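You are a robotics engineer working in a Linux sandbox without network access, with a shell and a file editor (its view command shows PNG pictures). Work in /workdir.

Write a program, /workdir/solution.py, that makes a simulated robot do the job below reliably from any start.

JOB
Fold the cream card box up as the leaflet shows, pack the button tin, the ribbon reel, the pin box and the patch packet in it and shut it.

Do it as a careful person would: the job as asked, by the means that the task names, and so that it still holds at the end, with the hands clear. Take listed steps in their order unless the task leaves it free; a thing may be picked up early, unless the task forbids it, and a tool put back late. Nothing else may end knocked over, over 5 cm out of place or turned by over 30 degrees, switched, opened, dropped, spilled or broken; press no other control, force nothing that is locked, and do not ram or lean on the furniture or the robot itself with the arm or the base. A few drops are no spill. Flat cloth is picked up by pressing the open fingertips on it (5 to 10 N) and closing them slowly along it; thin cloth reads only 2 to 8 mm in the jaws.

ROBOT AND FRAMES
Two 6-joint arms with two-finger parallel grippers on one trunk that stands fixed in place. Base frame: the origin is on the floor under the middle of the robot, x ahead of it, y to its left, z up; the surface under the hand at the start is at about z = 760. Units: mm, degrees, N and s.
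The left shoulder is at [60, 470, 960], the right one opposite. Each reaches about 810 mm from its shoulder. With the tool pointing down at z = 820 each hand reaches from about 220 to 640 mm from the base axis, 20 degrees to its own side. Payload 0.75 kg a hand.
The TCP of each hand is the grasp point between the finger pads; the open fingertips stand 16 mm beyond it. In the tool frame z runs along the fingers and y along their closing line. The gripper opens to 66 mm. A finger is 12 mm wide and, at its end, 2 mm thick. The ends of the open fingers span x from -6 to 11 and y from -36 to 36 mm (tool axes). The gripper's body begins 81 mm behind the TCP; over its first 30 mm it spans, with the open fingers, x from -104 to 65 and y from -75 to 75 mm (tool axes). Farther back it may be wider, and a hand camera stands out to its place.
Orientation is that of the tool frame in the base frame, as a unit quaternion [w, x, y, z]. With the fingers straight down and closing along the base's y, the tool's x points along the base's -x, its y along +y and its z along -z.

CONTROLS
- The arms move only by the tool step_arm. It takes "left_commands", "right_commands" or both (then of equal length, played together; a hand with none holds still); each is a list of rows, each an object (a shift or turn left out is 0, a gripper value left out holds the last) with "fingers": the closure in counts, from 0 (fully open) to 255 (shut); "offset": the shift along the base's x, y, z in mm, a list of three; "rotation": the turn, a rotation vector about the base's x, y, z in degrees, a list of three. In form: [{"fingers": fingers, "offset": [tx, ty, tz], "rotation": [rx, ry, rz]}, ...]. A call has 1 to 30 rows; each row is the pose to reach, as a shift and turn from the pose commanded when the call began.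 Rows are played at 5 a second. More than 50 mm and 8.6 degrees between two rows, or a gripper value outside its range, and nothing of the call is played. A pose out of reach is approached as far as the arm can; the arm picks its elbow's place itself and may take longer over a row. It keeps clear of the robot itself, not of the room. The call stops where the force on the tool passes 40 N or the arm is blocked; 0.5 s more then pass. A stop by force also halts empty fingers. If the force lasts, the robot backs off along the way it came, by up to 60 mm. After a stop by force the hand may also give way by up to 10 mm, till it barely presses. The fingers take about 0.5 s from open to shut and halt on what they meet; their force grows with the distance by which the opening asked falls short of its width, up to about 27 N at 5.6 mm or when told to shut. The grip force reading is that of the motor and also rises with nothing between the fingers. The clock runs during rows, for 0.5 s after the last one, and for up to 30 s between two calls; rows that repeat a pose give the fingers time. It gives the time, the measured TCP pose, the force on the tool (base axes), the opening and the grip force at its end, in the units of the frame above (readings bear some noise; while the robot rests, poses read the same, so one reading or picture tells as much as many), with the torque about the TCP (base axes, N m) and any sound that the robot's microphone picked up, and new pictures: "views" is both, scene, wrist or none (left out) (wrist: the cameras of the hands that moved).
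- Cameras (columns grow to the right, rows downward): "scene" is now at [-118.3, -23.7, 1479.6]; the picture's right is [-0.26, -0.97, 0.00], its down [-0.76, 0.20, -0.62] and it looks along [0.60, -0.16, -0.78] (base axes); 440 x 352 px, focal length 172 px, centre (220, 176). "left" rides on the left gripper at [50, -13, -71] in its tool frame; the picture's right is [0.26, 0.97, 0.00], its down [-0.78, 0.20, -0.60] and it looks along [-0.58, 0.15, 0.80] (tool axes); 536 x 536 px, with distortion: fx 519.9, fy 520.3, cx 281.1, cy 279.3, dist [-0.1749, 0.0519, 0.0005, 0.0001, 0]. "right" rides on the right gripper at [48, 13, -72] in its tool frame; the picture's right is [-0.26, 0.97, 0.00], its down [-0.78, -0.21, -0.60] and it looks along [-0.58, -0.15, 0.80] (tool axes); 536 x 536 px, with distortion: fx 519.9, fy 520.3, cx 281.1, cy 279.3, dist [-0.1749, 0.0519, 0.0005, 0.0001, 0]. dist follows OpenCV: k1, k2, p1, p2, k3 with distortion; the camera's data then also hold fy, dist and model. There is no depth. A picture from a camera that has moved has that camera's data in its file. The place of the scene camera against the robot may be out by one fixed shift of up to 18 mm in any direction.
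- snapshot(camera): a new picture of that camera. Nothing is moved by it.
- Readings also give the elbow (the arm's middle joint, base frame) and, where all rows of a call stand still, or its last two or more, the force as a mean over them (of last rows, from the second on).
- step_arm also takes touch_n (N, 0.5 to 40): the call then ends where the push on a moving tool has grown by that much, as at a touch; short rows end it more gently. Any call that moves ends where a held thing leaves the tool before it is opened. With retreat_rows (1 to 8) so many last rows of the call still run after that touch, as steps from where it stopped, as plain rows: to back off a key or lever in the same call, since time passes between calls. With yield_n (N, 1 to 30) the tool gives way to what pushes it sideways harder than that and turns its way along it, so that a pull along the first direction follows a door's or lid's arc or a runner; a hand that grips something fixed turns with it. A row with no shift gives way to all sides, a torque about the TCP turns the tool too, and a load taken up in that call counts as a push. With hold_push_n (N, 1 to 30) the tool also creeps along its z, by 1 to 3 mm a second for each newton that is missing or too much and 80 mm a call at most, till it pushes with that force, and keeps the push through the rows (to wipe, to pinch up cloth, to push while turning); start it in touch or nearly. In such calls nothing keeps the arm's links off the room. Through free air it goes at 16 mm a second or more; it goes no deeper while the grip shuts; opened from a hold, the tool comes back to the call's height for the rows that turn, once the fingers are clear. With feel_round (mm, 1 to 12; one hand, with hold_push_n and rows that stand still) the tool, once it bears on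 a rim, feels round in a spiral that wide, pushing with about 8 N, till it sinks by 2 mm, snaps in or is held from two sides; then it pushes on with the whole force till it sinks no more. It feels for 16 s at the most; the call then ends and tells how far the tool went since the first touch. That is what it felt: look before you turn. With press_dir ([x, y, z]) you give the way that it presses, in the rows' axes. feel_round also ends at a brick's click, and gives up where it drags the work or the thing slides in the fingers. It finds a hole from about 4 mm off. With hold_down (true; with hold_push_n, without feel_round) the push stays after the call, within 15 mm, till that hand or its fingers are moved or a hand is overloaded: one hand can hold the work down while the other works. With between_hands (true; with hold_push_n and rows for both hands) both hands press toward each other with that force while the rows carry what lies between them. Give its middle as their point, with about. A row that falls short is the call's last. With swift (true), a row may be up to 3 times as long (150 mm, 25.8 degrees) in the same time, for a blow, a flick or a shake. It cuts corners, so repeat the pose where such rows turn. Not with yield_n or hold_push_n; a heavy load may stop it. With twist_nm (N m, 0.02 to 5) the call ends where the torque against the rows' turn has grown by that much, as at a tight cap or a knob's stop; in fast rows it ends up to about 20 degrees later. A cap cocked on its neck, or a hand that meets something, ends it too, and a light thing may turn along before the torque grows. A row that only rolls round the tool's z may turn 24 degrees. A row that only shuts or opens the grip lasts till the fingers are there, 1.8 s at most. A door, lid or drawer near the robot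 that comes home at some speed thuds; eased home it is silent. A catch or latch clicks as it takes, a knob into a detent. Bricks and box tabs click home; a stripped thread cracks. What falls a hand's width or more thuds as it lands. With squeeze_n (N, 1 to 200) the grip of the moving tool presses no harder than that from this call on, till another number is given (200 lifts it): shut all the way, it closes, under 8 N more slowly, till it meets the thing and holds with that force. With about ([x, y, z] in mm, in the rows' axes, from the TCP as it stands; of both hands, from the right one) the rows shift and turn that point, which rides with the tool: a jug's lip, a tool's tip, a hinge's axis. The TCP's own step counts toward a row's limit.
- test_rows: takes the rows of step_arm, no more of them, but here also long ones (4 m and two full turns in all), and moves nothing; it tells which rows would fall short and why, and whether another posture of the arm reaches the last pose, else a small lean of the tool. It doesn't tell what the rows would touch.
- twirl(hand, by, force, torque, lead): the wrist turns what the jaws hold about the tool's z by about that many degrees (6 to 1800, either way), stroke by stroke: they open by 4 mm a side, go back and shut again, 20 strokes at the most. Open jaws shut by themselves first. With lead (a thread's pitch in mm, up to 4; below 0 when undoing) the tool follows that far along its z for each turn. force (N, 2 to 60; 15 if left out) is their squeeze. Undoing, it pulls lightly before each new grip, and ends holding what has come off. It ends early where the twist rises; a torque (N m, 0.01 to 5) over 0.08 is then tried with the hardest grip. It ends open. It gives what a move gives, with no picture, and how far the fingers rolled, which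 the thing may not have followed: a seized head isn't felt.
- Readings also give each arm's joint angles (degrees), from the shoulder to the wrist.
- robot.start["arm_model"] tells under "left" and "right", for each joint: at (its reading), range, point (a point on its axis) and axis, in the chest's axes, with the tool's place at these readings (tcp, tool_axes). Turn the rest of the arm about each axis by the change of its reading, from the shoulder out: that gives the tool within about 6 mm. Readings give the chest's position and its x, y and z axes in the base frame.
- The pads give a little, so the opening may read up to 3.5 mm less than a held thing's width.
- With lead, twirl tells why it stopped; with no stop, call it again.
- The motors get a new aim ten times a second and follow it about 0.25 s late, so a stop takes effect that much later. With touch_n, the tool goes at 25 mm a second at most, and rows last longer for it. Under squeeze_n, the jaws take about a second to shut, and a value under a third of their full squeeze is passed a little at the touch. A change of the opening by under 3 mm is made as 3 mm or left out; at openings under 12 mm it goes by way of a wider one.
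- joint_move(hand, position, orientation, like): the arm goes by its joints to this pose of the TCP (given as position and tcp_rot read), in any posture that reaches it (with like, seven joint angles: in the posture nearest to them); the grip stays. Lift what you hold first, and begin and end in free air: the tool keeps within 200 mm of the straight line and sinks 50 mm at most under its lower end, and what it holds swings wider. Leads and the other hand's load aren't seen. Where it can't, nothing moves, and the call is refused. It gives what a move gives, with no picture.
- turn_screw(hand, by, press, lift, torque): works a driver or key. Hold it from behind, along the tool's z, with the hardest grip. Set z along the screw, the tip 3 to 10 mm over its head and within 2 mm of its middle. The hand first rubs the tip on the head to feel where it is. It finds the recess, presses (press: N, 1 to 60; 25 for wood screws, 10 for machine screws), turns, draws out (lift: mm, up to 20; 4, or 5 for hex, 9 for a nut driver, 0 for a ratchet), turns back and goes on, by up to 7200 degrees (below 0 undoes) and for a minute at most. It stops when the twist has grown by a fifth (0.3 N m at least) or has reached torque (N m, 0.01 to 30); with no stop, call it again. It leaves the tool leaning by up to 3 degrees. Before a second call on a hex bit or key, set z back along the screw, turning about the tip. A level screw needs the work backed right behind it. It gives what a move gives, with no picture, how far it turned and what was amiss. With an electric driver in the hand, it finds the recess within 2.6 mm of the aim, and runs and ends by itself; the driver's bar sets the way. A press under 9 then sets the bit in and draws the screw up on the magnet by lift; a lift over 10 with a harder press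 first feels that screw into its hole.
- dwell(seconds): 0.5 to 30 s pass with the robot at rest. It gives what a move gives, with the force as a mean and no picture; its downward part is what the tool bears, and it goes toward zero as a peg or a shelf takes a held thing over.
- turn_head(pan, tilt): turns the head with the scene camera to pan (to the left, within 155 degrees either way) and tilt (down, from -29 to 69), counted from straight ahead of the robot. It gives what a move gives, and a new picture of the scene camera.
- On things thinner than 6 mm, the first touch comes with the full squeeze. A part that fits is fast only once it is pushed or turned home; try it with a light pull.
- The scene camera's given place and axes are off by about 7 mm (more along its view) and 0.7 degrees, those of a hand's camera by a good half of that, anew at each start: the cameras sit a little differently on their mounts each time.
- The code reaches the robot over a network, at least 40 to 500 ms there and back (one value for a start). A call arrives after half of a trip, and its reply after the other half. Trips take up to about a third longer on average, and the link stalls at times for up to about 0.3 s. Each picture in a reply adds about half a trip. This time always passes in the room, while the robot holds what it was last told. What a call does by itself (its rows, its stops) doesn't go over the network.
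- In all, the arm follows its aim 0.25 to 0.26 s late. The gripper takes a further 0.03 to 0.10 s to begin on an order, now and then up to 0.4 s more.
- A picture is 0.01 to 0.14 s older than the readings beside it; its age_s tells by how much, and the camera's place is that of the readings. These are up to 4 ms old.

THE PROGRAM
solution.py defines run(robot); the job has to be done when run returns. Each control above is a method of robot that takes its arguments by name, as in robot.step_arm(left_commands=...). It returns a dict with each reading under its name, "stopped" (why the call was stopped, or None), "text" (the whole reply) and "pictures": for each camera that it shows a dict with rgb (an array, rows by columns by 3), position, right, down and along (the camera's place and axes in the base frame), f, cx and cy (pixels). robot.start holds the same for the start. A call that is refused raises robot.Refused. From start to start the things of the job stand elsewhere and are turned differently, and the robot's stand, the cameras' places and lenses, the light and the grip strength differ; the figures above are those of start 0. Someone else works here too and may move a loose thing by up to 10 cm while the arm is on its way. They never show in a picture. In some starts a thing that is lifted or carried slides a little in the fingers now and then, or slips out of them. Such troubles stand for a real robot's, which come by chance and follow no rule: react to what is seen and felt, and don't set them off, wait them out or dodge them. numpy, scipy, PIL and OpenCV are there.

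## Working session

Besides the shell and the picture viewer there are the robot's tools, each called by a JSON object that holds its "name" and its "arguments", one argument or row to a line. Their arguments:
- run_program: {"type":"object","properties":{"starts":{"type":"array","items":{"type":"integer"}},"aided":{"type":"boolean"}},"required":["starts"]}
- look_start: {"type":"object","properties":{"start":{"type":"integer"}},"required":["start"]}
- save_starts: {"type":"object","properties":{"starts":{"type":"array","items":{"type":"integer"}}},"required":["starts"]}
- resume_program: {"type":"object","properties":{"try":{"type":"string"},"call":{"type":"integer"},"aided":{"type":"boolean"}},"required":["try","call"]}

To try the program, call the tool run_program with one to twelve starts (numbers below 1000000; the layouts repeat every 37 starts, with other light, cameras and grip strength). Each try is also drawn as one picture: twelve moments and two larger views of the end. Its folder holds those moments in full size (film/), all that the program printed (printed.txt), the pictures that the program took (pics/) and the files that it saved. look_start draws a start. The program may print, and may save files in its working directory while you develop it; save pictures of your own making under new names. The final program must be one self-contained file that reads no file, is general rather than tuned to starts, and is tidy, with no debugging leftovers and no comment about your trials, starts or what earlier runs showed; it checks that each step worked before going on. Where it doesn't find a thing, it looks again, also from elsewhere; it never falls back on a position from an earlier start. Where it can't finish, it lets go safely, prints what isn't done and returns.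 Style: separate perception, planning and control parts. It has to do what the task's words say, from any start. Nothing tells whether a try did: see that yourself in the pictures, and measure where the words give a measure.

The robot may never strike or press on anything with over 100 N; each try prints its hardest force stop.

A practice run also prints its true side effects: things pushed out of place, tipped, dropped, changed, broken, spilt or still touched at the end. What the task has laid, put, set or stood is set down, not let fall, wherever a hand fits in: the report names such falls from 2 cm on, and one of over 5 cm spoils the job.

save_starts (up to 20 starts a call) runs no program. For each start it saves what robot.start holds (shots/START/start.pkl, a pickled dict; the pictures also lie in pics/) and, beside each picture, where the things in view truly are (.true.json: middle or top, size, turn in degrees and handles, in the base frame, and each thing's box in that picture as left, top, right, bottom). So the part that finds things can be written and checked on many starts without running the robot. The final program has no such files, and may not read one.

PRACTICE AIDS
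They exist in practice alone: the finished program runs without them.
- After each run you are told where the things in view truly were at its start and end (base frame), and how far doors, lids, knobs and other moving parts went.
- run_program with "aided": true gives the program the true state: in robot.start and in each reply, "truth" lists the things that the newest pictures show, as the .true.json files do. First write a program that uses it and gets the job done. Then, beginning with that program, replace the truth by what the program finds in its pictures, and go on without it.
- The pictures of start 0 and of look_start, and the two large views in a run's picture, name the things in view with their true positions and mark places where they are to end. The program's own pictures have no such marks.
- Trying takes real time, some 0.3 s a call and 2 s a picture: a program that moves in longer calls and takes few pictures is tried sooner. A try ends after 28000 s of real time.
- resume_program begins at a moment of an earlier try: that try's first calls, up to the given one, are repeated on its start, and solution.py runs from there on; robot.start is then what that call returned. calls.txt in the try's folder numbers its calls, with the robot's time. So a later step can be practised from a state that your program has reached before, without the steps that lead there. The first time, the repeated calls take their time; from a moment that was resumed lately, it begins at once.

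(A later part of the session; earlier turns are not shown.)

{"name": "run_program", "arguments": {
  "starts": [10,14,5,25,23,30,27,28,29,32,34,35],
  "aided": true
}}

```text
start 10: the program ran to its end; ended at 201 s after 84 calls; force stops 0; side effects: none; picture: runs/099_start10/film.png
truly, at the start (base frame, mm): cream card box middle [394.0, -154.0, 761.0], turned 169.0 degrees; button tin middle [445.0, 169.0, 774.0], turned -175.0 degrees; cream card box inside top [394.0, -155.0, 763.0], turned 169.0 degrees; ribbon reel middle [353.0, 248.0, 774.0], turned -175.0 degrees; pin box middle [359.0, 163.0, 773.0], turned -175.0 degrees; patch packet middle [438.0, 255.0, 774.0], turned -175.0 degrees; wooden tray middle [399.0, 209.0, 766.0], turned -175.0 degrees; cream card box right front ear middle [297.0, -15.0, 761.0], turned to -0.0 degrees (shut 90.0, open 0.0); cream card box front wall middle [416.0, -38.0, 761.0], turned to -0.0 degrees (shut 90.0, open 0.0); cream card box right side middle [274.0, -131.0, 761.0], turned to 0.0 degrees (shut 90.0, open 0.0); cream card box wall top middle [422.0, -10.0, 761.0], turned to -0.0 degrees (shut 90.0, open 0.0); cream card box inner wall middle [427.0, 18.0, 761.0], turned to -0.0 degrees (shut 90.0, open 0.0); cream card box left front ear middle [536.0, -61.0, 761.0], turned to -0.0 degrees (shut 90.0, open 0.0); cream card box right back ear middle [253.0, -245.0, 761.0], turned to 0.0 degrees (shut 90.0, open 0.0); cream card box back wall middle [372.0, -269.0, 761.0], turned to -0.0 degrees (shut 90.0, open 0.0); cream card box left side middle [514.0, -177.0, 761.0], turned to 0.0 degrees (shut 90.0, open 0.0)
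truly, at the end (base frame, mm): cream card box middle [399.0, -154.0, 762.0], turned 169.0 degrees; button tin middle [445.0, 169.0, 774.0], turned -175.0 degrees; cream card box inside top [399.0, -155.0, 763.0], turned 169.0 degrees; ribbon reel middle [353.0, 248.0, 774.0], turned -175.0 degrees; pin box middle [359.0, 163.0, 773.0], turned -175.0 degrees; patch packet middle [438.0, 255.0, 774.0], turned -175.0 degrees; cream card box lid flap middle [333.0, -484.0, 762.0], turned to 0.0 degrees (shut 90.0, open 0.0); cream card box lid middle [354.0, -379.0, 762.0], turned to -0.0 degrees (shut 90.0, open 0.0); wooden tray middle [399.0, 209.0, 766.0], turned -175.0 degrees; cream card box left lid wing middle [463.0, -404.0, 762.0], turned to -0.0 degrees (shut 90.0, open 0.0); cream card box right lid wing middle [244.0, -360.0, 762.0], turned to 0.0 degrees (shut 90.0, open 0.0); blue shorts middle [369.0, 541.0, 791.0], its own corners (two of the hem, then the upper outer ends) [[320.0, 557.0, 761.0], [362.0, 441.0, 761.0], [403.0, 490.0, 761.0], [400.0, 535.0, 761.0]], the middle of its top edge [462.0, 571.0, 765.0], 26% lying open; cream card box back wall middle [376.0, -269.0, 762.0], turned to 0.0 degrees (shut 90.0, open 0.0); wrist strap middle [576.0, -630.0, 762.0]; cream card box left back ear middle [496.0, -292.0, 762.0], turned to 0.0 degrees (shut 90.0, open 0.0); cream card box right back ear middle [257.0, -244.0, 762.0], turned to 0.0 degrees (shut 90.0, open 0.0)
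truly, parts that move: cream card box right front ear turns from 90 (shut) to 0 (open) degrees: -0 at the start, -0 to -0 on the way, -0 at the end; cream card box front wall turns from 90 (shut) to 0 (open) degrees: -0 at the start, -0 to -0 on the way, 0 at the end; cream card box right side turns from 90 (shut) to 0 (open) degrees: 0 at the start, 0 to 2.3 on the way, 2 at the end; cream card box wall top turns from 90 (shut) to 0 (open) degrees: -0 at the start, -0 to -0 on the way, 0 at the end; cream card box inner wall turns from 90 (shut) to 0 (open) degrees: -0 at the start, -0 to -0 on the way, 0 at the end; cream card box left front ear turns from 90 (shut) to 0 (open) degrees: -0 at the start, -0 to -0 on the way, 0 at the end; cream card box right back ear turns from 90 (shut) to 0 (open) degrees: 0 at the start, 0 to 0 on the way, 0 at the end; cream card box back wall turns from 90 (shut) to 0 (open) degrees: -0 at the start, -0 to -0 on the way, 0 at the end
FAIL can't multiply sequence by non-int of type 'numpy.bool'

start 14: the program ran to its end; ended at 144 s after 71 calls; force stops 0; side effects: none; picture: runs/099_start14/film.png
truly, at the start (base frame, mm): cream card box middle [347.0, -204.0, 761.0], turned -175.0 degrees; button tin middle [426.0, 180.0, 774.0], turned -87.0 degrees; cream card box inside top [347.0, -206.0, 763.0], turned -175.0 degrees; ribbon reel middle [344.0, 89.0, 774.0], turned -87.0 degrees; pin box middle [430.0, 94.0, 773.0], turned -87.0 degrees; patch packet middle [340.0, 175.0, 774.0], turned -87.0 degrees; wooden tray middle [385.0, 135.0, 766.0], turned -87.0 degrees; cream card box inner wall middle [333.0, -30.0, 761.0], turned to 0.0 degrees (shut 90.0, open 0.0); cream card box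 wall top middle [335.0, -58.0, 761.0], turned to -0.0 degrees (shut 90.0, open 0.0); cream card box front wall middle [337.0, -87.0, 761.0], turned to -0.0 degrees (shut 90.0, open 0.0); cream card box left front ear middle [459.0, -77.0, 761.0], turned to -0.0 degrees (shut 90.0, open 0.0); cream card box right front ear middle [215.0, -97.0, 761.0], turned to 0.0 degrees (shut 90.0, open 0.0); cream card box right side middle [225.0, -214.0, 761.0], turned to 0.0 degrees (shut 90.0, open 0.0); cream card box left side middle [468.0, -194.0, 761.0], turned to 0.0 degrees (shut 90.0, open 0.0); cream card box back wall middle [356.0, -321.0, 761.0], turned to -0.0 degrees (shut 90.0, open 0.0); cream card box right back ear middle [234.0, -330.0, 761.0], turned to 0.0 degrees (shut 90.0, open 0.0)
truly, at the end (base frame, mm): cream card box middle [338.0, -208.0, 762.0], turned -175.0 degrees; button tin middle [426.0, 180.0, 774.0], turned -87.0 degrees; cream card box inside top [338.0, -210.0, 763.0], turned -175.0 degrees; ribbon reel middle [344.0, 89.0, 774.0], turned -87.0 degrees; pin box middle [430.0, 94.0, 773.0], turned -87.0 degrees; patch packet middle [340.0, 175.0, 774.0], turned -87.0 degrees; cream card box lid flap middle [367.0, -543.0, 761.0], turned to 0.0 degrees (shut 90.0, open 0.0); cream card box lid middle [358.0, -436.0, 761.0], turned to 0.0 degrees (shut 90.0, open 0.0); blue shorts middle [319.0, 491.0, 791.0], its own corners (two of the hem, then the upper outer ends) [[270.0, 507.0, 761.0], [312.0, 391.0, 761.0], [353.0, 440.0, 761.0], [350.0, 485.0, 761.0]], the middle of its top edge [412.0, 521.0, 765.0], 26% lying open; cream card box right lid wing middle [247.0, -449.0, 761.0], turned to 0.0 degrees (shut 90.0, open 0.0);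 cream card box left lid wing middle [470.0, -430.0, 762.0], turned to 0.0 degrees (shut 90.0, open 0.0); cream card box back wall middle [348.0, -325.0, 761.0], turned to -0.0 degrees (shut 90.0, open 0.0); wooden tray middle [385.0, 135.0, 766.0], turned -87.0 degrees; cream card box right back ear middle [227.0, -335.0, 762.0], turned to 0.0 degrees (shut 90.0, open 0.0); red t-shirt middle [536.0, 500.0, 792.0], its own corners (two of the hem, then the upper outer ends) [[457.0, 496.0, 761.0], [529.0, 504.0, 761.0], [585.0, 402.0, 761.0], [481.0, 577.0, 761.0]], the middle of its top edge [620.0, 478.0, 765.0], 20% lying open; wrist strap middle [526.0, -680.0, 762.0]
truly, parts that move: cream card box inner wall turns from 90 (shut) to 0 (open) degrees: 0 at the start, 0 to 0 on the way, 0 at the end; cream card box wall top turns from 90 (shut) to 0 (open) degrees: -0 at the start, -0 to -0 on the way, 0 at the end; cream card box front wall turns from 90 (shut) to 0 (open) degrees: -0 at the start, -0 to -0 on the way, -0 at the end; cream card box left front ear turns from 90 (shut) to 0 (open) degrees: -0 at the start, -0 to -0 on the way, -0 at the end; cream card box right front ear turns from 90 (shut) to 0 (open) degrees: 0 at the start, 0 to 0 on the way, -0 at the end; cream card box right side turns from 90 (shut) to 0 (open) degrees: 0 at the start, 0 to 0 on the way, 0 at the end; cream card box left side turns from 90 (shut) to 0 (open) degrees: 0 at the start, 0 to 16.5 on the way, 3.1 at the end; cream card box back wall turns from 90 (shut) to 0 (open) degrees: -0 at the start, -0 to -0 on the way, -0 at the end
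FAIL can't multiply sequence by non-int of type 'numpy.bool'

start 5: the program ran to its end; ended at 141 s after 68 calls; force stops 0; side effects: none; picture: runs/099_start5/film.png
truly, at the start (base frame, mm): cream card box middle [445.0, -250.0, 761.0], turned 180.0 degrees; button tin middle [423.0, 169.0, 774.0], turned -93.0 degrees; cream card box inside top [445.0, -252.0, 763.0], turned 180.0 degrees; ribbon reel middle [333.0, 87.0, 774.0], turned -93.0 degrees; pin box middle [419.0, 83.0, 773.0], turned -93.0 degrees; patch packet middle [337.0, 173.0, 774.0], turned -93.0 degrees; wooden tray middle [378.0, 128.0, 766.0], turned -93.0 degrees; cream card box right side middle [323.0, -250.0, 761.0], turned to 0.0 degrees (shut 90.0, open 0.0); cream card box right front ear middle [323.0, -133.0, 761.0], turned to -0.0 degrees (shut 90.0, open 0.0); cream card box front wall middle [445.0, -133.0, 761.0], turned to -0.0 degrees (shut 90.0, open 0.0); cream card box wall top middle [445.0, -104.0, 761.0], turned to 0.0 degrees (shut 90.0, open 0.0); cream card box inner wall middle [445.0, -76.0, 761.0], turned to 0.0 degrees (shut 90.0, open 0.0); cream card box right back ear middle [323.0, -367.0, 761.0], turned to 0.0 degrees (shut 90.0, open 0.0); cream card box back wall middle [445.0, -368.0, 761.0], turned to -0.0 degrees (shut 90.0, open 0.0); cream card box left side middle [567.0, -250.0, 761.0], turned to -0.0 degrees (shut 90.0, open 0.0); cream card box left front ear middle [567.0, -133.0, 761.0], turned to -0.0 degrees (shut 90.0, open 0.0)
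truly, at the end (base frame, mm): cream card box middle [445.0, -252.0, 762.0], turned 180.0 degrees; button tin middle [423.0, 169.0, 774.0], turned -93.0 degrees; cream card box inside top [445.0, -253.0, 763.0], turned 180.0 degrees; ribbon reel middle [333.0, 87.0, 774.0], turned -93.0 degrees; pin box middle [419.0, 83.0, 773.0], turned -93.0 degrees; patch packet middle [337.0, 173.0, 774.0], turned -93.0 degrees; blue shorts middle [369.0, 441.0, 791.0], its own corners (two of the hem, then the upper outer ends) [[320.0, 457.0, 761.0], [362.0, 341.0, 761.0], [403.0, 390.0, 761.0], [400.0, 435.0, 761.0]], the middle of its top edge [462.0, 471.0, 765.0], 26% lying open; cream card box right lid wing middle [332.0, -484.0, 762.0], turned to 0.0 degrees (shut 90.0, open 0.0); cream card box lid middle [444.0, -481.0, 761.0], turned to 0.0 degrees (shut 90.0, open 0.0); cream card box lid flap middle [444.0, -588.0, 762.0], turned to 0.0 degrees (shut 90.0, open 0.0); cream card box right back ear middle [323.0, -368.0, 763.0], turned to 0.0 degrees (shut 90.0, open 0.0); cream card box back wall middle [445.0, -369.0, 761.0], turned to -0.0 degrees (shut 90.0, open 0.0); wooden tray middle [378.0, 128.0, 766.0], turned -93.0 degrees; cream card box left lid wing middle [556.0, -484.0, 762.0], turned to 0.0 degrees (shut 90.0, open 0.0); red t-shirt middle [586.0, 450.0, 792.0], its own corners (two of the hem, then the upper outer ends) [[507.0, 446.0, 761.0], [579.0, 454.0, 761.0], [635.0, 352.0, 761.0], [531.0, 527.0, 761.0]], the middle of its top edge [670.0, 428.0, 765.0], 20% lying open; cream card box left back ear middle [566.0, -369.0, 762.0], turned to 0.0 degrees (shut 90.0, open 0.0)
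truly, parts that move: cream card box right side turns from 90 (shut) to 0 (open) degrees: 0 at the start, 0 to 17.5 on the way, 3.8 at the end; cream card box right front ear turns from 90 (shut) to 0 (open) degrees: -0 at the start, -0 to -0 on the way, -0 at the end; cream card box front wall turns from 90 (shut) to 0 (open) degrees: -0 at the start, -0 to -0 on the way, 0 at the end; cream card box wall top turns from 90 (shut) to 0 (open) degrees: 0 at the start, 0 to 0 on the way, 0 at the end; cream card box inner wall turns from 90 (shut) to 0 (open) degrees: 0 at the start, 0 to 0 on the way, 0 at the end; cream card box right back ear turns from 90 (shut) to 0 (open) degrees: 0 at the start, 0 to 0 on the way, 0 at the end; cream card box back wall turns from 90 (shut) to 0 (open) degrees: -0 at the start, -0 to -0 on the way, -0 at the end; cream card box left side turns from 90 (shut) to 0 (open) degrees: -0 at the start, -0 to -0 on the way, -0 at the end
FAIL can't multiply sequence by non-int of type 'numpy.bool'

start 25: the program ran to its end; ended at 145 s after 67 calls; force stops 0; side effects: none; picture: runs/099_start25/film.png
truly, at the start (base frame, mm): cream card box middle [401.0, -251.0, 761.0], turned 166.0 degrees; button tin middle [409.0, 88.0, 774.0], turned 118.0 degrees; cream card box inside top [401.0, -253.0, 763.0], turned 166.0 degrees; ribbon reel middle [444.0, 204.0, 774.0], turned 118.0 degrees; pin box middle [368.0, 164.0, 773.0], turned 118.0 degrees; patch packet middle [485.0, 128.0, 774.0], turned 118.0 degrees; cream card box right front ear middle [313.0, -107.0, 761.0], turned to -0.0 degrees (shut 90.0, open 0.0); cream card box right side middle [283.0, -221.0, 761.0], turned to 0.0 degrees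 (shut 90.0, open 0.0); cream card box front wall middle [431.0, -138.0, 761.0], turned to -0.0 degrees (shut 90.0, open 0.0); cream card box wall top middle [438.0, -110.0, 761.0], turned to -0.0 degrees (shut 90.0, open 0.0); cream card box inner wall middle [445.0, -82.0, 761.0], turned to -0.0 degrees (shut 90.0, open 0.0); cream card box right back ear middle [254.0, -334.0, 761.0], turned to 0.0 degrees (shut 90.0, open 0.0); cream card box left front ear middle [549.0, -168.0, 761.0], turned to -0.0 degrees (shut 90.0, open 0.0); cream card box back wall middle [372.0, -365.0, 761.0], turned to -0.0 degrees (shut 90.0, open 0.0); wooden tray middle [427.0, 146.0, 766.0], turned 118.0 degrees; cream card box left side middle [520.0, -282.0, 761.0], turned to 0.0 degrees (shut 90.0, open 0.0)
truly, at the end (base frame, mm): cream card box middle [403.0, -252.0, 762.0], turned 165.0 degrees; button tin middle [409.0, 88.0, 774.0], turned 118.0 degrees; cream card box inside top [402.0, -253.0, 763.0], turned 165.0 degrees; ribbon reel middle [444.0, 204.0, 774.0], turned 118.0 degrees; pin box middle [368.0, 164.0, 773.0], turned 118.0 degrees; patch packet middle [485.0, 128.0, 774.0], turned 118.0 degrees; cream card box lid middle [345.0, -474.0, 761.0], turned to 0.0 degrees (shut 90.0, open 0.0); blue shorts middle [369.0, 441.0, 791.0], its own corners (two of the hem, then the upper outer ends) [[320.0, 457.0, 761.0], [362.0, 342.0, 761.0], [403.0, 390.0, 761.0], [400.0, 435.0, 761.0]], the middle of its top edge [462.0, 471.0, 765.0], 26% lying open; cream card box lid flap middle [318.0, -578.0, 761.0], turned to 0.0 degrees (shut 90.0, open 0.0); cream card box right lid wing middle [236.0, -449.0, 762.0], turned to 0.0 degrees (shut 90.0, open 0.0); cream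 card box left lid wing middle [453.0, -505.0, 761.0], turned to 0.0 degrees (shut 90.0, open 0.0); cream card box back wall middle [373.0, -365.0, 762.0], turned to -0.0 degrees (shut 90.0, open 0.0); cream card box right back ear middle [255.0, -334.0, 762.0], turned to 0.0 degrees (shut 90.0, open 0.0); cream card box left back ear middle [492.0, -395.0, 762.0], turned to 0.0 degrees (shut 90.0, open 0.0); wooden tray middle [427.0, 146.0, 766.0], turned 118.0 degrees; red t-shirt middle [586.0, 451.0, 792.0], its own corners (two of the hem, then the upper outer ends) [[507.0, 446.0, 761.0], [579.0, 455.0, 761.0], [635.0, 352.0, 761.0], [531.0, 527.0, 761.0]], the middle of its top edge [670.0, 428.0, 765.0], 20% lying open
truly, parts that move: cream card box right front ear turns from 90 (shut) to 0 (open) degrees: -0 at the start, -0 to -0 on the way, 0 at the end; cream card box right side turns from 90 (shut) to 0 (open) degrees: 0 at the start, 0 to 1.9 on the way, 0.9 at the end; cream card box front wall turns from 90 (shut) to 0 (open) degrees: -0 at the start, -0 to -0 on the way, -0 at the end; cream card box wall top turns from 90 (shut) to 0 (open) degrees: -0 at the start, -0 to -0 on the way, 0 at the end; cream card box inner wall turns from 90 (shut) to 0 (open) degrees: -0 at the start, -0 to -0 on the way, 0 at the end; cream card box right back ear turns from 90 (shut) to 0 (open) degrees: 0 at the start, 0 to 0 on the way, 0 at the end; cream card box left front ear turns from 90 (shut) to 0 (open) degrees: -0 at the start, -0 to 0.1 on the way, 0.1 at the end; cream card box back wall turns from 90 (shut) to 0 (open) degrees: -0 at the start, -0 to -0 on the way, -0 at the end
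FAIL can't multiply sequence by non-int of type 'numpy.bool'

start 23: the program ran to its end; ended at 136 s after 67 calls; force stops 0; side effects: none; picture: runs/099_start23/film.png
truly, at the start (base frame, mm): cream card box middle [445.0, -350.0, 761.0], turned 180.0 degrees; button tin middle [394.0, 36.0, 774.0], turned 104.0 degrees; cream card box inside top [445.0, -352.0, 763.0], turned 180.0 degrees; ribbon reel middle [456.0, 140.0, 774.0], turned 104.0 degrees; pin box middle [373.0, 119.0, 773.0], turned 104.0 degrees; patch packet middle [477.0, 57.0, 774.0], turned 104.0 degrees; wooden tray middle [425.0, 88.0, 766.0], turned 104.0 degrees; cream card box left side middle [567.0, -350.0, 761.0], turned to -0.0 degrees (shut 90.0, open 0.0); cream card box back wall middle [445.0, -468.0, 761.0], turned to -0.0 degrees (shut 90.0, open 0.0); cream card box front wall middle [445.0, -233.0, 761.0], turned to -0.0 degrees (shut 90.0, open 0.0); cream card box right side middle [323.0, -350.0, 761.0], turned to 0.0 degrees (shut 90.0, open 0.0); cream card box left back ear middle [567.0, -467.0, 761.0], turned to 0.0 degrees (shut 90.0, open 0.0); cream card box wall top middle [445.0, -204.0, 761.0], turned to 0.0 degrees (shut 90.0, open 0.0); cream card box left front ear middle [567.0, -233.0, 761.0], turned to -0.0 degrees (shut 90.0, open 0.0); cream card box right back ear middle [323.0, -467.0, 761.0], turned to 0.0 degrees (shut 90.0, open 0.0); cream card box inner wall middle [445.0, -176.0, 761.0], turned to 0.0 degrees (shut 90.0, open 0.0)
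truly, at the end (base frame, mm): cream card box middle [451.0, -351.0, 762.0], turned 180.0 degrees; button tin middle [394.0, 36.0, 774.0], turned 104.0 degrees; cream card box inside top [451.0, -353.0, 763.0], turned 180.0 degrees; ribbon reel middle [456.0, 140.0, 774.0], turned 104.0 degrees; pin box middle [373.0, 119.0, 773.0], turned 104.0 degrees; patch packet middle [477.0, 57.0, 774.0], turned 104.0 degrees; blue shorts middle [369.0, 341.0, 791.0], its own corners (two of the hem, then the upper outer ends) [[320.0, 357.0, 761.0], [362.0, 242.0, 761.0], [403.0, 290.0, 761.0], [400.0, 335.0, 761.0]], the middle of its top edge [462.0, 371.0, 765.0], 26% lying open; cream card box right back ear middle [331.0, -467.0, 772.0], turned to 0.0 degrees (shut 90.0, open 0.0); cream card box right lid wing middle [338.0, -583.0, 762.0], turned to 0.0 degrees (shut 90.0, open 0.0); cream card box back wall middle [450.0, -469.0, 762.0], turned to -0.0 degrees (shut 90.0, open 0.0); cream card box lid middle [450.0, -581.0, 761.0], turned to 0.0 degrees (shut 90.0, open 0.0); cream card box right side middle [331.0, -351.0, 772.0], turned to 24.1 degrees (shut 90.0, open 0.0); cream card box lid flap middle [449.0, -688.0, 761.0], turned to 0.0 degrees (shut 90.0, open 0.0); red t-shirt middle [586.0, 351.0, 792.0], its own corners (two of the hem, then the upper outer ends) [[507.0, 346.0, 761.0], [579.0, 355.0, 761.0], [635.0, 252.0, 761.0], [531.0, 427.0, 761.0]], the middle of its top edge [670.0, 328.0, 765.0], 20% lying open; cream card box left lid wing middle [562.0, -585.0, 762.0], turned to 0.0 degrees (shut 90.0, open 0.0); cream card box left back ear middle [572.0, -469.0, 762.0], turned to 0.0 degrees (shut 90.0, open 0.0)
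truly, parts that move: cream card box left side turns from 90 (shut) to 0 (open) degrees: -0 at the start, -0 to -0 on the way, 0 at the end; cream card box back wall turns from 90 (shut) to 0 (open) degrees: -0 at the start, -0 to -0 on the way, -0 at the end; cream card box front wall turns from 90 (shut) to 0 (open) degrees: -0 at the start, -0 to -0 on the way, -0 at the end; cream card box right side turns from 90 (shut) to 0 (open) degrees: 0 at the start, 0 to 51.7 on the way, 24.1 at the end; cream card box left back ear turns from 90 (shut) to 0 (open) degrees: 0 at the start, 0 to 0 on the way, 0 at the end; cream card box wall top turns from 90 (shut) to 0 (open) degrees: 0 at the start, 0 to 0 on the way, 0 at the end; cream card box left front ear turns from 90 (shut) to 0 (open) degrees: -0 at the start, -0 to -0 on the way, -0 at the end; cream card box right back ear turns from 90 (shut) to 0 (open) degrees: 0 at the start, 0 to 0 on the way, 0 at the end
FAIL can't multiply sequence by non-int of type 'numpy.bool'

start 30: the program ran to its end; ended at 131 s after 66 calls; force stops 0; side effects: none; picture: runs/099_start30/film.png
truly, at the start (base frame, mm): cream card box middle [459.0, -405.0, 761.0], turned 173.0 degrees; button tin middle [427.0, -22.0, 774.0], turned 103.0 degrees; cream card box inside top [459.0, -407.0, 763.0], turned 173.0 degrees; ribbon reel middle [492.0, 81.0, 774.0], turned 103.0 degrees; pin box middle [408.0, 62.0, 773.0], turned 103.0 degrees; patch packet middle [511.0, -2.0, 774.0], turned 103.0 degrees; wooden tray middle [459.0, 30.0, 766.0], turned 103.0 degrees; cream card box right front ear middle [352.0, -274.0, 761.0], turned to -0.0 degrees (shut 90.0, open 0.0); cream card box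 front wall middle [473.0, -288.0, 761.0], turned to -0.0 degrees (shut 90.0, open 0.0); cream card box right side middle [338.0, -390.0, 761.0], turned to 0.0 degrees (shut 90.0, open 0.0); cream card box wall top middle [476.0, -260.0, 761.0], turned to -0.0 degrees (shut 90.0, open 0.0); cream card box inner wall middle [480.0, -232.0, 761.0], turned to -0.0 degrees (shut 90.0, open 0.0); blue shorts middle [419.0, 291.0, 791.0], its own corners (two of the hem, then the upper outer ends) [[370.0, 307.0, 761.0], [412.0, 192.0, 761.0], [453.0, 240.0, 761.0], [450.0, 285.0, 761.0]], the middle of its top edge [512.0, 321.0, 765.0], 26% lying open; cream card box right back ear middle [324.0, -506.0, 761.0], turned to 0.0 degrees (shut 90.0, open 0.0); cream card box left front ear middle [594.0, -303.0, 761.0], turned to -0.0 degrees (shut 90.0, open 0.0); cream card box back wall middle [445.0, -521.0, 761.0], turned to -0.0 degrees (shut 90.0, open 0.0)
truly, at the end (base frame, mm): cream card box middle [458.0, -405.0, 762.0], turned 173.0 degrees; button tin middle [427.0, -22.0, 774.0], turned 103.0 degrees; cream card box inside top [458.0, -407.0, 763.0], turned 173.0 degrees; ribbon reel middle [492.0, 81.0, 774.0], turned 103.0 degrees; pin box middle [408.0, 62.0, 773.0], turned 103.0 degrees; patch packet middle [511.0, -2.0, 774.0], turned 103.0 degrees; blue shorts middle [419.0, 291.0, 791.0], its own corners (two of the hem, then the upper outer ends) [[370.0, 307.0, 761.0], [412.0, 192.0, 761.0], [453.0, 240.0, 761.0], [450.0, 285.0, 761.0]], the middle of its top edge [512.0, 321.0, 765.0], 26% lying open; cream card box right back ear middle [323.0, -507.0, 762.0], turned to 0.0 degrees (shut 90.0, open 0.0); cream card box right lid wing middle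 [319.0, -623.0, 762.0], turned to 0.0 degrees (shut 90.0, open 0.0); cream card box back wall middle [444.0, -521.0, 762.0], turned to 0.0 degrees (shut 90.0, open 0.0); cream card box right side middle [337.0, -391.0, 762.0], turned to 1.3 degrees (shut 90.0, open 0.0); cream card box lid middle [431.0, -633.0, 761.0], turned to -0.0 degrees (shut 90.0, open 0.0); cream card box left back ear middle [565.0, -535.0, 762.0], turned to 0.0 degrees (shut 90.0, open 0.0); cream card box lid flap middle [418.0, -739.0, 761.0], turned to 0.0 degrees (shut 90.0, open 0.0); cream card box left lid wing middle [542.0, -649.0, 761.0], turned to -0.0 degrees (shut 90.0, open 0.0); cream card box right front ear middle [351.0, -274.0, 762.0], turned to 0.0 degrees (shut 90.0, open 0.0)
truly, parts that move: cream card box right front ear turns from 90 (shut) to 0 (open) degrees: -0 at the start, -0 to -0 on the way, 0 at the end; cream card box front wall turns from 90 (shut) to 0 (open) degrees: -0 at the start, -0 to -0 on the way, 0 at the end; cream card box right side turns from 90 (shut) to 0 (open) degrees: 0 at the start, 0 to 1.3 on the way, 1.3 at the end; cream card box wall top turns from 90 (shut) to 0 (open) degrees: -0 at the start, -0 to -0 on the way, -0 at the end; cream card box inner wall turns from 90 (shut) to 0 (open) degrees: -0 at the start, -0 to -0 on the way, -0 at the end; cream card box right back ear turns from 90 (shut) to 0 (open) degrees: 0 at the start, 0 to 0 on the way, 0 at the end; cream card box left front ear turns from 90 (shut) to 0 (open) degrees: -0 at the start, -0 to -0 on the way, 0 at the end; cream card box back wall turns from 90 (shut) to 0 (open) degrees: -0 at the start, -0 to -0 on the way, 0 at the end
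FAIL can't multiply sequence by non-int of type 'numpy.bool'

start 27: the program ran to its end; ended at 136 s after 67 calls; force stops 0; side effects: none; picture: runs/099_start27/film.png
truly, at the start (base frame, mm): cream card box middle [405.0, -202.0, 761.0], turned 178.0 degrees; button tin middle [392.0, 184.0, 774.0], turned -83.0 degrees; cream card box inside top [405.0, -204.0, 763.0], turned 178.0 degrees; ribbon reel middle [317.0, 88.0, 774.0], turned -83.0 degrees; pin box middle [402.0, 98.0, 773.0], turned -83.0 degrees; patch packet middle [306.0, 173.0, 774.0], turned -83.0 degrees; wooden tray middle [354.0, 136.0, 766.0], turned -83.0 degrees; cream card box right front ear middle [288.0, -80.0, 761.0], turned to -0.0 degrees (shut 90.0, open 0.0); cream card box right side middle [283.0, -197.0, 761.0], turned to 0.0 degrees (shut 90.0, open 0.0); cream card box inner wall middle [412.0, -27.0, 761.0], turned to 0.0 degrees (shut 90.0, open 0.0); cream card box front wall middle [410.0, -85.0, 761.0], turned to -0.0 degrees (shut 90.0, open 0.0); cream card box wall top middle [411.0, -56.0, 761.0], turned to 0.0 degrees (shut 90.0, open 0.0); cream card box right back ear middle [279.0, -314.0, 761.0], turned to 0.0 degrees (shut 90.0, open 0.0); cream card box left front ear middle [531.0, -89.0, 761.0], turned to -0.0 degrees (shut 90.0, open 0.0); cream card box back wall middle [401.0, -319.0, 761.0], turned to -0.0 degrees (shut 90.0, open 0.0); cream card box left side middle [527.0, -207.0, 761.0], turned to -0.0 degrees (shut 90.0, open 0.0)
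truly, at the end (base frame, mm): cream card box middle [407.0, -204.0, 762.0], turned 178.0 degrees; button tin middle [392.0, 184.0, 774.0], turned -83.0 degrees; cream card box inside top [407.0, -206.0, 763.0], turned 178.0 degrees; ribbon reel middle [317.0, 88.0, 774.0], turned -83.0 degrees; pin box middle [402.0, 98.0, 773.0], turned -83.0 degrees; patch packet middle [306.0, 173.0, 774.0], turned -83.0 degrees; cream card box lid flap middle [395.0, -541.0, 762.0], turned to 0.0 degrees (shut 90.0, open 0.0); cream card box right lid wing middle [287.0, -432.0, 762.0], turned to 0.0 degrees (shut 90.0, open 0.0); cream card box lid middle [399.0, -433.0, 761.0], turned to -0.0 degrees (shut 90.0, open 0.0); blue shorts middle [319.0, 491.0, 791.0], its own corners (two of the hem, then the upper outer ends) [[270.0, 507.0, 761.0], [312.0, 391.0, 761.0], [353.0, 440.0, 761.0], [350.0, 485.0, 761.0]], the middle of its top edge [412.0, 521.0, 765.0], 26% lying open; cream card box left lid wing middle [510.0, -441.0, 761.0], turned to 0.0 degrees (shut 90.0, open 0.0); wooden tray middle [354.0, 136.0, 766.0], turned -83.0 degrees; cream card box back wall middle [403.0, -321.0, 762.0], turned to -0.0 degrees (shut 90.0, open 0.0); cream card box right back ear middle [281.0, -316.0, 762.0], turned to 0.0 degrees (shut 90.0, open 0.0); red t-shirt middle [536.0, 500.0, 792.0], its own corners (two of the hem, then the upper outer ends) [[457.0, 496.0, 761.0], [529.0, 504.0, 761.0], [585.0, 402.0, 761.0], [481.0, 577.0, 761.0]], the middle of its top edge [620.0, 478.0, 765.0], 20% lying open; wrist strap middle [526.0, -680.0, 762.0]
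truly, parts that move: cream card box right front ear turns from 90 (shut) to 0 (open) degrees: -0 at the start, -0 to -0 on the way, -0 at the end; cream card box right side turns from 90 (shut) to 0 (open) degrees: 0 at the start, 0 to 1.5 on the way, 0.4 at the end; cream card box inner wall turns from 90 (shut) to 0 (open) degrees: 0 at the start, 0 to 0 on the way, -0 at the end; cream card box front wall turns from 90 (shut) to 0 (open) degrees: -0 at the start, -0 to -0 on the way, 0 at the end; cream card box wall top turns from 90 (shut) to 0 (open) degrees: 0 at the start, 0 to 0 on the way, -0 at the end; cream card box right back ear turns from 90 (shut) to 0 (open) degrees: 0 at the start, 0 to 0 on the way, 0 at the end; cream card box left front ear turns from 90 (shut) to 0 (open) degrees: -0 at the start, -0 to -0 on the way, -0 at the end; cream card box back wall turns from 90 (shut) to 0 (open) degrees: -0 at the start, -0 to -0 on the way, -0 at the end
FAIL can't multiply sequence by non-int of type 'numpy.bool'

start 28: the program ran to its end; ended at 137 s after 64 calls; force stops 0; side effects: none; picture: runs/099_start28/film.png
truly, at the start (base frame, mm): cream card box middle [445.0, -250.0, 761.0], turned 180.0 degrees; button tin middle [422.0, 187.0, 774.0], turned -65.0 degrees; cream card box inside top [445.0, -252.0, 763.0], turned 180.0 degrees; ribbon reel middle [381.0, 73.0, 774.0], turned -65.0 degrees; pin box middle [459.0, 109.0, 773.0], turned -65.0 degrees; patch packet middle [344.0, 151.0, 774.0], turned -65.0 degrees; wooden tray middle [401.0, 130.0, 766.0], turned -65.0 degrees; cream card box right front ear middle [323.0, -133.0, 761.0], turned to -0.0 degrees (shut 90.0, open 0.0); cream card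 box right side middle [323.0, -250.0, 761.0], turned to 0.0 degrees (shut 90.0, open 0.0); cream card box inner wall middle [445.0, -76.0, 761.0], turned to 0.0 degrees (shut 90.0, open 0.0); cream card box front wall middle [445.0, -133.0, 761.0], turned to -0.0 degrees (shut 90.0, open 0.0); cream card box wall top middle [445.0, -104.0, 761.0], turned to 0.0 degrees (shut 90.0, open 0.0); cream card box right back ear middle [323.0, -367.0, 761.0], turned to 0.0 degrees (shut 90.0, open 0.0); cream card box back wall middle [445.0, -368.0, 761.0], turned to -0.0 degrees (shut 90.0, open 0.0); blue shorts middle [369.0, 441.0, 791.0], its own corners (two of the hem, then the upper outer ends) [[320.0, 457.0, 761.0], [362.0, 341.0, 761.0], [403.0, 390.0, 761.0], [400.0, 435.0, 761.0]], the middle of its top edge [462.0, 471.0, 765.0], 26% lying open; cream card box left front ear middle [567.0, -133.0, 761.0], turned to -0.0 degrees (shut 90.0, open 0.0)
truly, at the end (base frame, mm): cream card box middle [446.0, -251.0, 762.0], turned 180.0 degrees; button tin middle [422.0, 187.0, 774.0], turned -65.0 degrees; cream card box inside top [446.0, -253.0, 763.0], turned 180.0 degrees; ribbon reel middle [381.0, 73.0, 774.0], turned -65.0 degrees; pin box middle [459.0, 109.0, 773.0], turned -65.0 degrees; patch packet middle [344.0, 151.0, 774.0], turned -65.0 degrees; blue shorts middle [369.0, 441.0, 791.0], its own corners (two of the hem, then the upper outer ends) [[320.0, 457.0, 761.0], [362.0, 341.0, 761.0], [403.0, 390.0, 761.0], [400.0, 435.0, 761.0]], the middle of its top edge [462.0, 471.0, 765.0], 26% lying open; cream card box right lid wing middle [334.0, -483.0, 762.0], turned to 0.0 degrees (shut 90.0, open 0.0); cream card box lid middle [446.0,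 -480.0, 762.0], turned to -0.0 degrees (shut 90.0, open 0.0); cream card box lid flap middle [445.0, -588.0, 761.0], turned to 0.0 degrees (shut 90.0, open 0.0); cream card box right back ear middle [324.0, -368.0, 765.0], turned to 0.0 degrees (shut 90.0, open 0.0); cream card box back wall middle [446.0, -368.0, 762.0], turned to 0.0 degrees (shut 90.0, open 0.0); wooden tray middle [401.0, 130.0, 766.0], turned -65.0 degrees; cream card box left lid wing middle [558.0, -484.0, 761.0], turned to -0.0 degrees (shut 90.0, open 0.0); red t-shirt middle [586.0, 450.0, 792.0], its own corners (two of the hem, then the upper outer ends) [[507.0, 446.0, 761.0], [579.0, 454.0, 761.0], [635.0, 352.0, 761.0], [531.0, 527.0, 761.0]], the middle of its top edge [670.0, 428.0, 765.0], 20% lying open; cream card box right side middle [324.0, -251.0, 765.0], turned to 9.0 degrees (shut 90.0, open 0.0)
truly, parts that move: cream card box right front ear turns from 90 (shut) to 0 (open) degrees: -0 at the start, -0 to -0 on the way, 0 at the end; cream card box right side turns from 90 (shut) to 0 (open) degrees: 0 at the start, 0 to 16.8 on the way, 9 at the end; cream card box inner wall turns from 90 (shut) to 0 (open) degrees: 0 at the start, 0 to 0 on the way, 0 at the end; cream card box front wall turns from 90 (shut) to 0 (open) degrees: -0 at the start, -0 to -0 on the way, 0 at the end; cream card box wall top turns from 90 (shut) to 0 (open) degrees: 0 at the start, 0 to 0 on the way, -0 at the end; cream card box right back ear turns from 90 (shut) to 0 (open) degrees: 0 at the start, 0 to 0 on the way, 0 at the end; cream card box back wall turns from 90 (shut) to 0 (open) degrees: -0 at the start, -0 to -0 on the way, 0 at the end; cream card box left front ear turns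 from 90 (shut) to 0 (open) degrees: -0 at the start, -0 to -0 on the way, -0 at the end
FAIL can't multiply sequence by non-int of type 'numpy.bool'

start 29: the program ran to its end; ended at 135 s after 66 calls; force stops 0; side effects: none; picture: runs/099_start29/film.png
truly, at the start (base frame, mm): cream card box middle [426.0, -354.0, 761.0], turned -179.0 degrees; button tin middle [366.0, 113.0, 774.0], turned -9.0 degrees; cream card box inside top [426.0, -356.0, 763.0], turned -179.0 degrees; ribbon reel middle [437.0, 14.0, 774.0], turned -9.0 degrees; pin box middle [451.0, 99.0, 773.0], turned -9.0 degrees; patch packet middle [352.0, 28.0, 774.0], turned -9.0 degrees; wooden tray middle [402.0, 64.0, 766.0], turned -9.0 degrees; cream card box inner wall middle [423.0, -179.0, 761.0], turned to 0.0 degrees (shut 90.0, open 0.0); cream card box right side middle [304.0, -356.0, 761.0], turned to 0.0 degrees (shut 90.0, open 0.0); cream card box wall top middle [424.0, -208.0, 761.0], turned to -0.0 degrees (shut 90.0, open 0.0); cream card box front wall middle [424.0, -237.0, 761.0], turned to -0.0 degrees (shut 90.0, open 0.0); cream card box right front ear middle [302.0, -238.0, 761.0], turned to 0.0 degrees (shut 90.0, open 0.0); cream card box back wall middle [428.0, -471.0, 761.0], turned to -0.0 degrees (shut 90.0, open 0.0); cream card box right back ear middle [306.0, -472.0, 761.0], turned to 0.0 degrees (shut 90.0, open 0.0); cream card box left side middle [548.0, -352.0, 761.0], turned to -0.0 degrees (shut 90.0, open 0.0); cream card box left front ear middle [546.0, -235.0, 761.0], turned to -0.0 degrees (shut 90.0, open 0.0)
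truly, at the end (base frame, mm): cream card box middle [429.0, -354.0, 762.0], turned -179.0 degrees; button tin middle [366.0, 113.0, 774.0], turned -9.0 degrees; cream card box inside top [429.0, -355.0, 763.0], turned -179.0 degrees; ribbon reel middle [437.0, 14.0, 774.0], turned -9.0 degrees; pin box middle [451.0, 99.0, 773.0], turned -9.0 degrees; patch packet middle [352.0, 28.0, 774.0], turned -9.0 degrees; blue shorts middle [369.0, 341.0, 791.0], its own corners (two of the hem, then the upper outer ends) [[320.0, 357.0, 761.0], [362.0, 242.0, 761.0], [403.0, 290.0, 761.0], [400.0, 335.0, 761.0]], the middle of its top edge [462.0, 371.0, 765.0], 26% lying open; cream card box right back ear middle [310.0, -472.0, 772.0], turned to 0.0 degrees (shut 90.0, open 0.0); cream card box right lid wing middle [320.0, -588.0, 762.0], turned to 0.0 degrees (shut 90.0, open 0.0); cream card box back wall middle [430.0, -471.0, 762.0], turned to 0.0 degrees (shut 90.0, open 0.0); cream card box lid middle [432.0, -583.0, 762.0], turned to -0.0 degrees (shut 90.0, open 0.0); cream card box right side middle [309.0, -355.0, 772.0], turned to 23.3 degrees (shut 90.0, open 0.0); cream card box lid flap middle [433.0, -690.0, 761.0], turned to 0.0 degrees (shut 90.0, open 0.0); red t-shirt middle [586.0, 351.0, 792.0], its own corners (two of the hem, then the upper outer ends) [[507.0, 346.0, 761.0], [579.0, 355.0, 761.0], [635.0, 252.0, 761.0], [531.0, 427.0, 761.0]], the middle of its top edge [670.0, 328.0, 765.0], 20% lying open; cream card box left lid wing middle [544.0, -585.0, 762.0], turned to -0.0 degrees (shut 90.0, open 0.0); cream card box left back ear middle [552.0, -469.0, 762.0], turned to 0.0 degrees (shut 90.0, open 0.0)
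truly, parts that move: cream card box inner wall turns from 90 (shut) to 0 (open) degrees: 0 at the start, 0 to 0 on the way, 0 at the end; cream card box right side turns from 90 (shut) to 0 (open) degrees: 0 at the start, 0 to 51.8 on the way, 23.3 at the end; cream card box wall top turns from 90 (shut) to 0 (open) degrees: -0 at the start, -0 to -0 on the way, 0 at the end; cream card box front wall turns from 90 (shut) to 0 (open) degrees: -0 at the start, -0 to -0 on the way, 0 at the end; cream card box right front ear turns from 90 (shut) to 0 (open) degrees: 0 at the start, 0 to 0 on the way, 0 at the end; cream card box back wall turns from 90 (shut) to 0 (open) degrees: -0 at the start, -0 to -0 on the way, 0 at the end; cream card box right back ear turns from 90 (shut) to 0 (open) degrees: 0 at the start, 0 to 0 on the way, 0 at the end; cream card box left side turns from 90 (shut) to 0 (open) degrees: -0 at the start, -0 to -0 on the way, -0 at the end
FAIL can't multiply sequence by non-int of type 'numpy.bool'

start 32: the program ran to its end; ended at 129 s after 70 calls; force stops 0; side effects: none; picture: runs/099_start32/film.png
truly, at the start (base frame, mm): cream card box middle [423.0, -250.0, 761.0], turned 174.0 degrees; button tin middle [355.0, 80.0, 774.0], turned 86.0 degrees; cream card box inside top [422.0, -251.0, 763.0], turned 174.0 degrees; ribbon reel middle [447.0, 160.0, 774.0], turned 86.0 degrees; pin box middle [361.0, 166.0, 773.0], turned 86.0 degrees; patch packet middle [441.0, 74.0, 774.0], turned 86.0 degrees; cream card box front wall middle [436.0, -133.0, 761.0], turned to -0.0 degrees (shut 90.0, open 0.0); cream card box right front ear middle [314.0, -119.0, 761.0], turned to -0.0 degrees (shut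 90.0, open 0.0); cream card box right side middle [301.0, -236.0, 761.0], turned to 0.0 degrees (shut 90.0, open 0.0); cream card box wall top middle [439.0, -104.0, 761.0], turned to -0.0 degrees (shut 90.0, open 0.0); cream card box inner wall middle [442.0, -76.0, 761.0], turned to -0.0 degrees (shut 90.0, open 0.0); cream card box left front ear middle [557.0, -147.0, 761.0], turned to -0.0 degrees (shut 90.0, open 0.0); cream card box back wall middle [409.0, -366.0, 761.0], turned to -0.0 degrees (shut 90.0, open 0.0); cream card box left side middle [544.0, -263.0, 761.0], turned to -0.0 degrees (shut 90.0, open 0.0); cream card box right back ear middle [288.0, -352.0, 761.0], turned to 0.0 degrees (shut 90.0, open 0.0); cream card box left back ear middle [531.0, -379.0, 761.0], turned to 0.0 degrees (shut 90.0, open 0.0)
truly, at the end (base frame, mm): cream card box middle [426.0, -251.0, 762.0], turned 174.0 degrees; button tin middle [355.0, 80.0, 774.0], turned 86.0 degrees; cream card box inside top [426.0, -252.0, 763.0], turned 174.0 degrees; ribbon reel middle [447.0, 160.0, 774.0], turned 86.0 degrees; pin box middle [361.0, 166.0, 773.0], turned 86.0 degrees; patch packet middle [441.0, 74.0, 774.0], turned 86.0 degrees; blue shorts middle [369.0, 441.0, 791.0], its own corners (two of the hem, then the upper outer ends) [[320.0, 457.0, 761.0], [362.0, 341.0, 761.0], [403.0, 390.0, 761.0], [400.0, 435.0, 761.0]], the middle of its top edge [462.0, 471.0, 765.0], 26% lying open; cream card box right lid wing middle [289.0, -470.0, 762.0], turned to 0.0 degrees (shut 90.0, open 0.0); cream card box lid middle [400.0, -479.0, 762.0], turned to -0.0 degrees (shut 90.0, open 0.0); cream card box lid flap middle [388.0, -585.0, 762.0], turned to 0.0 degrees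 (shut 90.0, open 0.0); cream card box right back ear middle [292.0, -353.0, 763.0], turned to 0.0 degrees (shut 90.0, open 0.0); cream card box back wall middle [413.0, -367.0, 762.0], turned to 0.0 degrees (shut 90.0, open 0.0); cream card box left lid wing middle [511.0, -494.0, 762.0], turned to -0.0 degrees (shut 90.0, open 0.0); wooden tray middle [401.0, 120.0, 766.0], turned 86.0 degrees; red t-shirt middle [586.0, 450.0, 792.0], its own corners (two of the hem, then the upper outer ends) [[507.0, 446.0, 761.0], [579.0, 454.0, 761.0], [635.0, 352.0, 761.0], [531.0, 527.0, 761.0]], the middle of its top edge [670.0, 428.0, 765.0], 20% lying open; cream card box left back ear middle [534.0, -380.0, 762.0], turned to 0.0 degrees (shut 90.0, open 0.0)
truly, parts that move: cream card box front wall turns from 90 (shut) to 0 (open) degrees: -0 at the start, -0 to -0 on the way, 0 at the end; cream card box right front ear turns from 90 (shut) to 0 (open) degrees: -0 at the start, -0 to -0 on the way, -0 at the end; cream card box right side turns from 90 (shut) to 0 (open) degrees: 0 at the start, 0 to 16.9 on the way, 2.6 at the end; cream card box wall top turns from 90 (shut) to 0 (open) degrees: -0 at the start, -0 to -0 on the way, 0 at the end; cream card box inner wall turns from 90 (shut) to 0 (open) degrees: -0 at the start, -0 to -0 on the way, 0 at the end; cream card box left front ear turns from 90 (shut) to 0 (open) degrees: -0 at the start, -0 to -0 on the way, -0 at the end; cream card box back wall turns from 90 (shut) to 0 (open) degrees: -0 at the start, -0 to -0 on the way, 0 at the end; cream card box left side turns from 90 (shut) to 0 (open) degrees: -0 at the start, -0 to -0 on the way, 0 at the end
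FAIL can't multiply sequence by non-int of type 'numpy.bool'

start 34: the program ran to its end; ended at 145 s after 64 calls; force stops 0; side effects: none; picture: runs/099_start34/film.png
truly, at the start (base frame, mm): cream card box middle [474.0, -204.0, 761.0], turned 169.0 degrees; button tin middle [378.0, 110.0, 774.0], turned 91.0 degrees; cream card box inside top [474.0, -205.0, 763.0], turned 169.0 degrees; ribbon reel middle [462.0, 198.0, 774.0], turned 91.0 degrees; pin box middle [376.0, 196.0, 773.0], turned 91.0 degrees; patch packet middle [464.0, 112.0, 774.0], turned 91.0 degrees; cream card box right side middle [354.0, -181.0, 761.0], turned to 0.0 degrees (shut 90.0, open 0.0); cream card box right front ear middle [377.0, -65.0, 761.0], turned to -0.0 degrees (shut 90.0, open 0.0); cream card box right back ear middle [333.0, -295.0, 761.0], turned to 0.0 degrees (shut 90.0, open 0.0); cream card box front wall middle [497.0, -89.0, 761.0], turned to -0.0 degrees (shut 90.0, open 0.0); cream card box wall top middle [502.0, -60.0, 761.0], turned to -0.0 degrees (shut 90.0, open 0.0); wooden tray middle [420.0, 154.0, 766.0], turned 91.0 degrees; cream card box inner wall middle [507.0, -32.0, 761.0], turned to -0.0 degrees (shut 90.0, open 0.0); cream card box back wall middle [452.0, -319.0, 761.0], turned to -0.0 degrees (shut 90.0, open 0.0); cream card box right lid wing middle [321.0, -411.0, 761.0], turned to 0.0 degrees (shut 90.0, open 0.0); cream card box left side middle [594.0, -227.0, 761.0], turned to -0.0 degrees (shut 90.0, open 0.0)
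truly, at the end (base frame, mm): cream card box middle [474.0, -204.0, 762.0], turned 169.0 degrees; button tin middle [378.0, 110.0, 774.0], turned 91.0 degrees; cream card box inside top [474.0, -206.0, 763.0], turned 169.0 degrees; ribbon reel middle [462.0, 198.0, 774.0], turned 91.0 degrees; pin box middle [376.0, 196.0, 773.0], turned 91.0 degrees; patch packet middle [464.0, 112.0, 774.0], turned 91.0 degrees; cream card box lid flap middle [411.0, -535.0, 761.0], turned to 0.0 degrees (shut 90.0, open 0.0); cream card box right lid wing middle [320.0, -412.0, 762.0], turned to 0.0 degrees (shut 90.0, open 0.0); cream card box lid middle [431.0, -429.0, 761.0], turned to -0.0 degrees (shut 90.0, open 0.0); blue shorts middle [419.0, 491.0, 791.0], its own corners (two of the hem, then the upper outer ends) [[370.0, 507.0, 761.0], [412.0, 392.0, 761.0], [453.0, 440.0, 761.0], [450.0, 485.0, 761.0]], the middle of its top edge [512.0, 521.0, 765.0], 26% lying open; wooden tray middle [420.0, 154.0, 766.0], turned 91.0 degrees; cream card box left lid wing middle [540.0, -454.0, 761.0], turned to -0.0 degrees (shut 90.0, open 0.0); cream card box right back ear middle [333.0, -296.0, 765.0], turned to 0.0 degrees (shut 90.0, open 0.0); cream card box back wall middle [452.0, -319.0, 762.0], turned to -0.0 degrees (shut 90.0, open 0.0); cream card box left back ear middle [572.0, -342.0, 762.0], turned to 0.0 degrees (shut 90.0, open 0.0); red t-shirt middle [636.0, 501.0, 792.0], its own corners (two of the hem, then the upper outer ends) [[557.0, 496.0, 761.0], [629.0, 505.0, 761.0], [685.0, 402.0, 761.0], [581.0, 577.0, 761.0]], the middle of its top edge [720.0, 478.0, 765.0], 20% lying open
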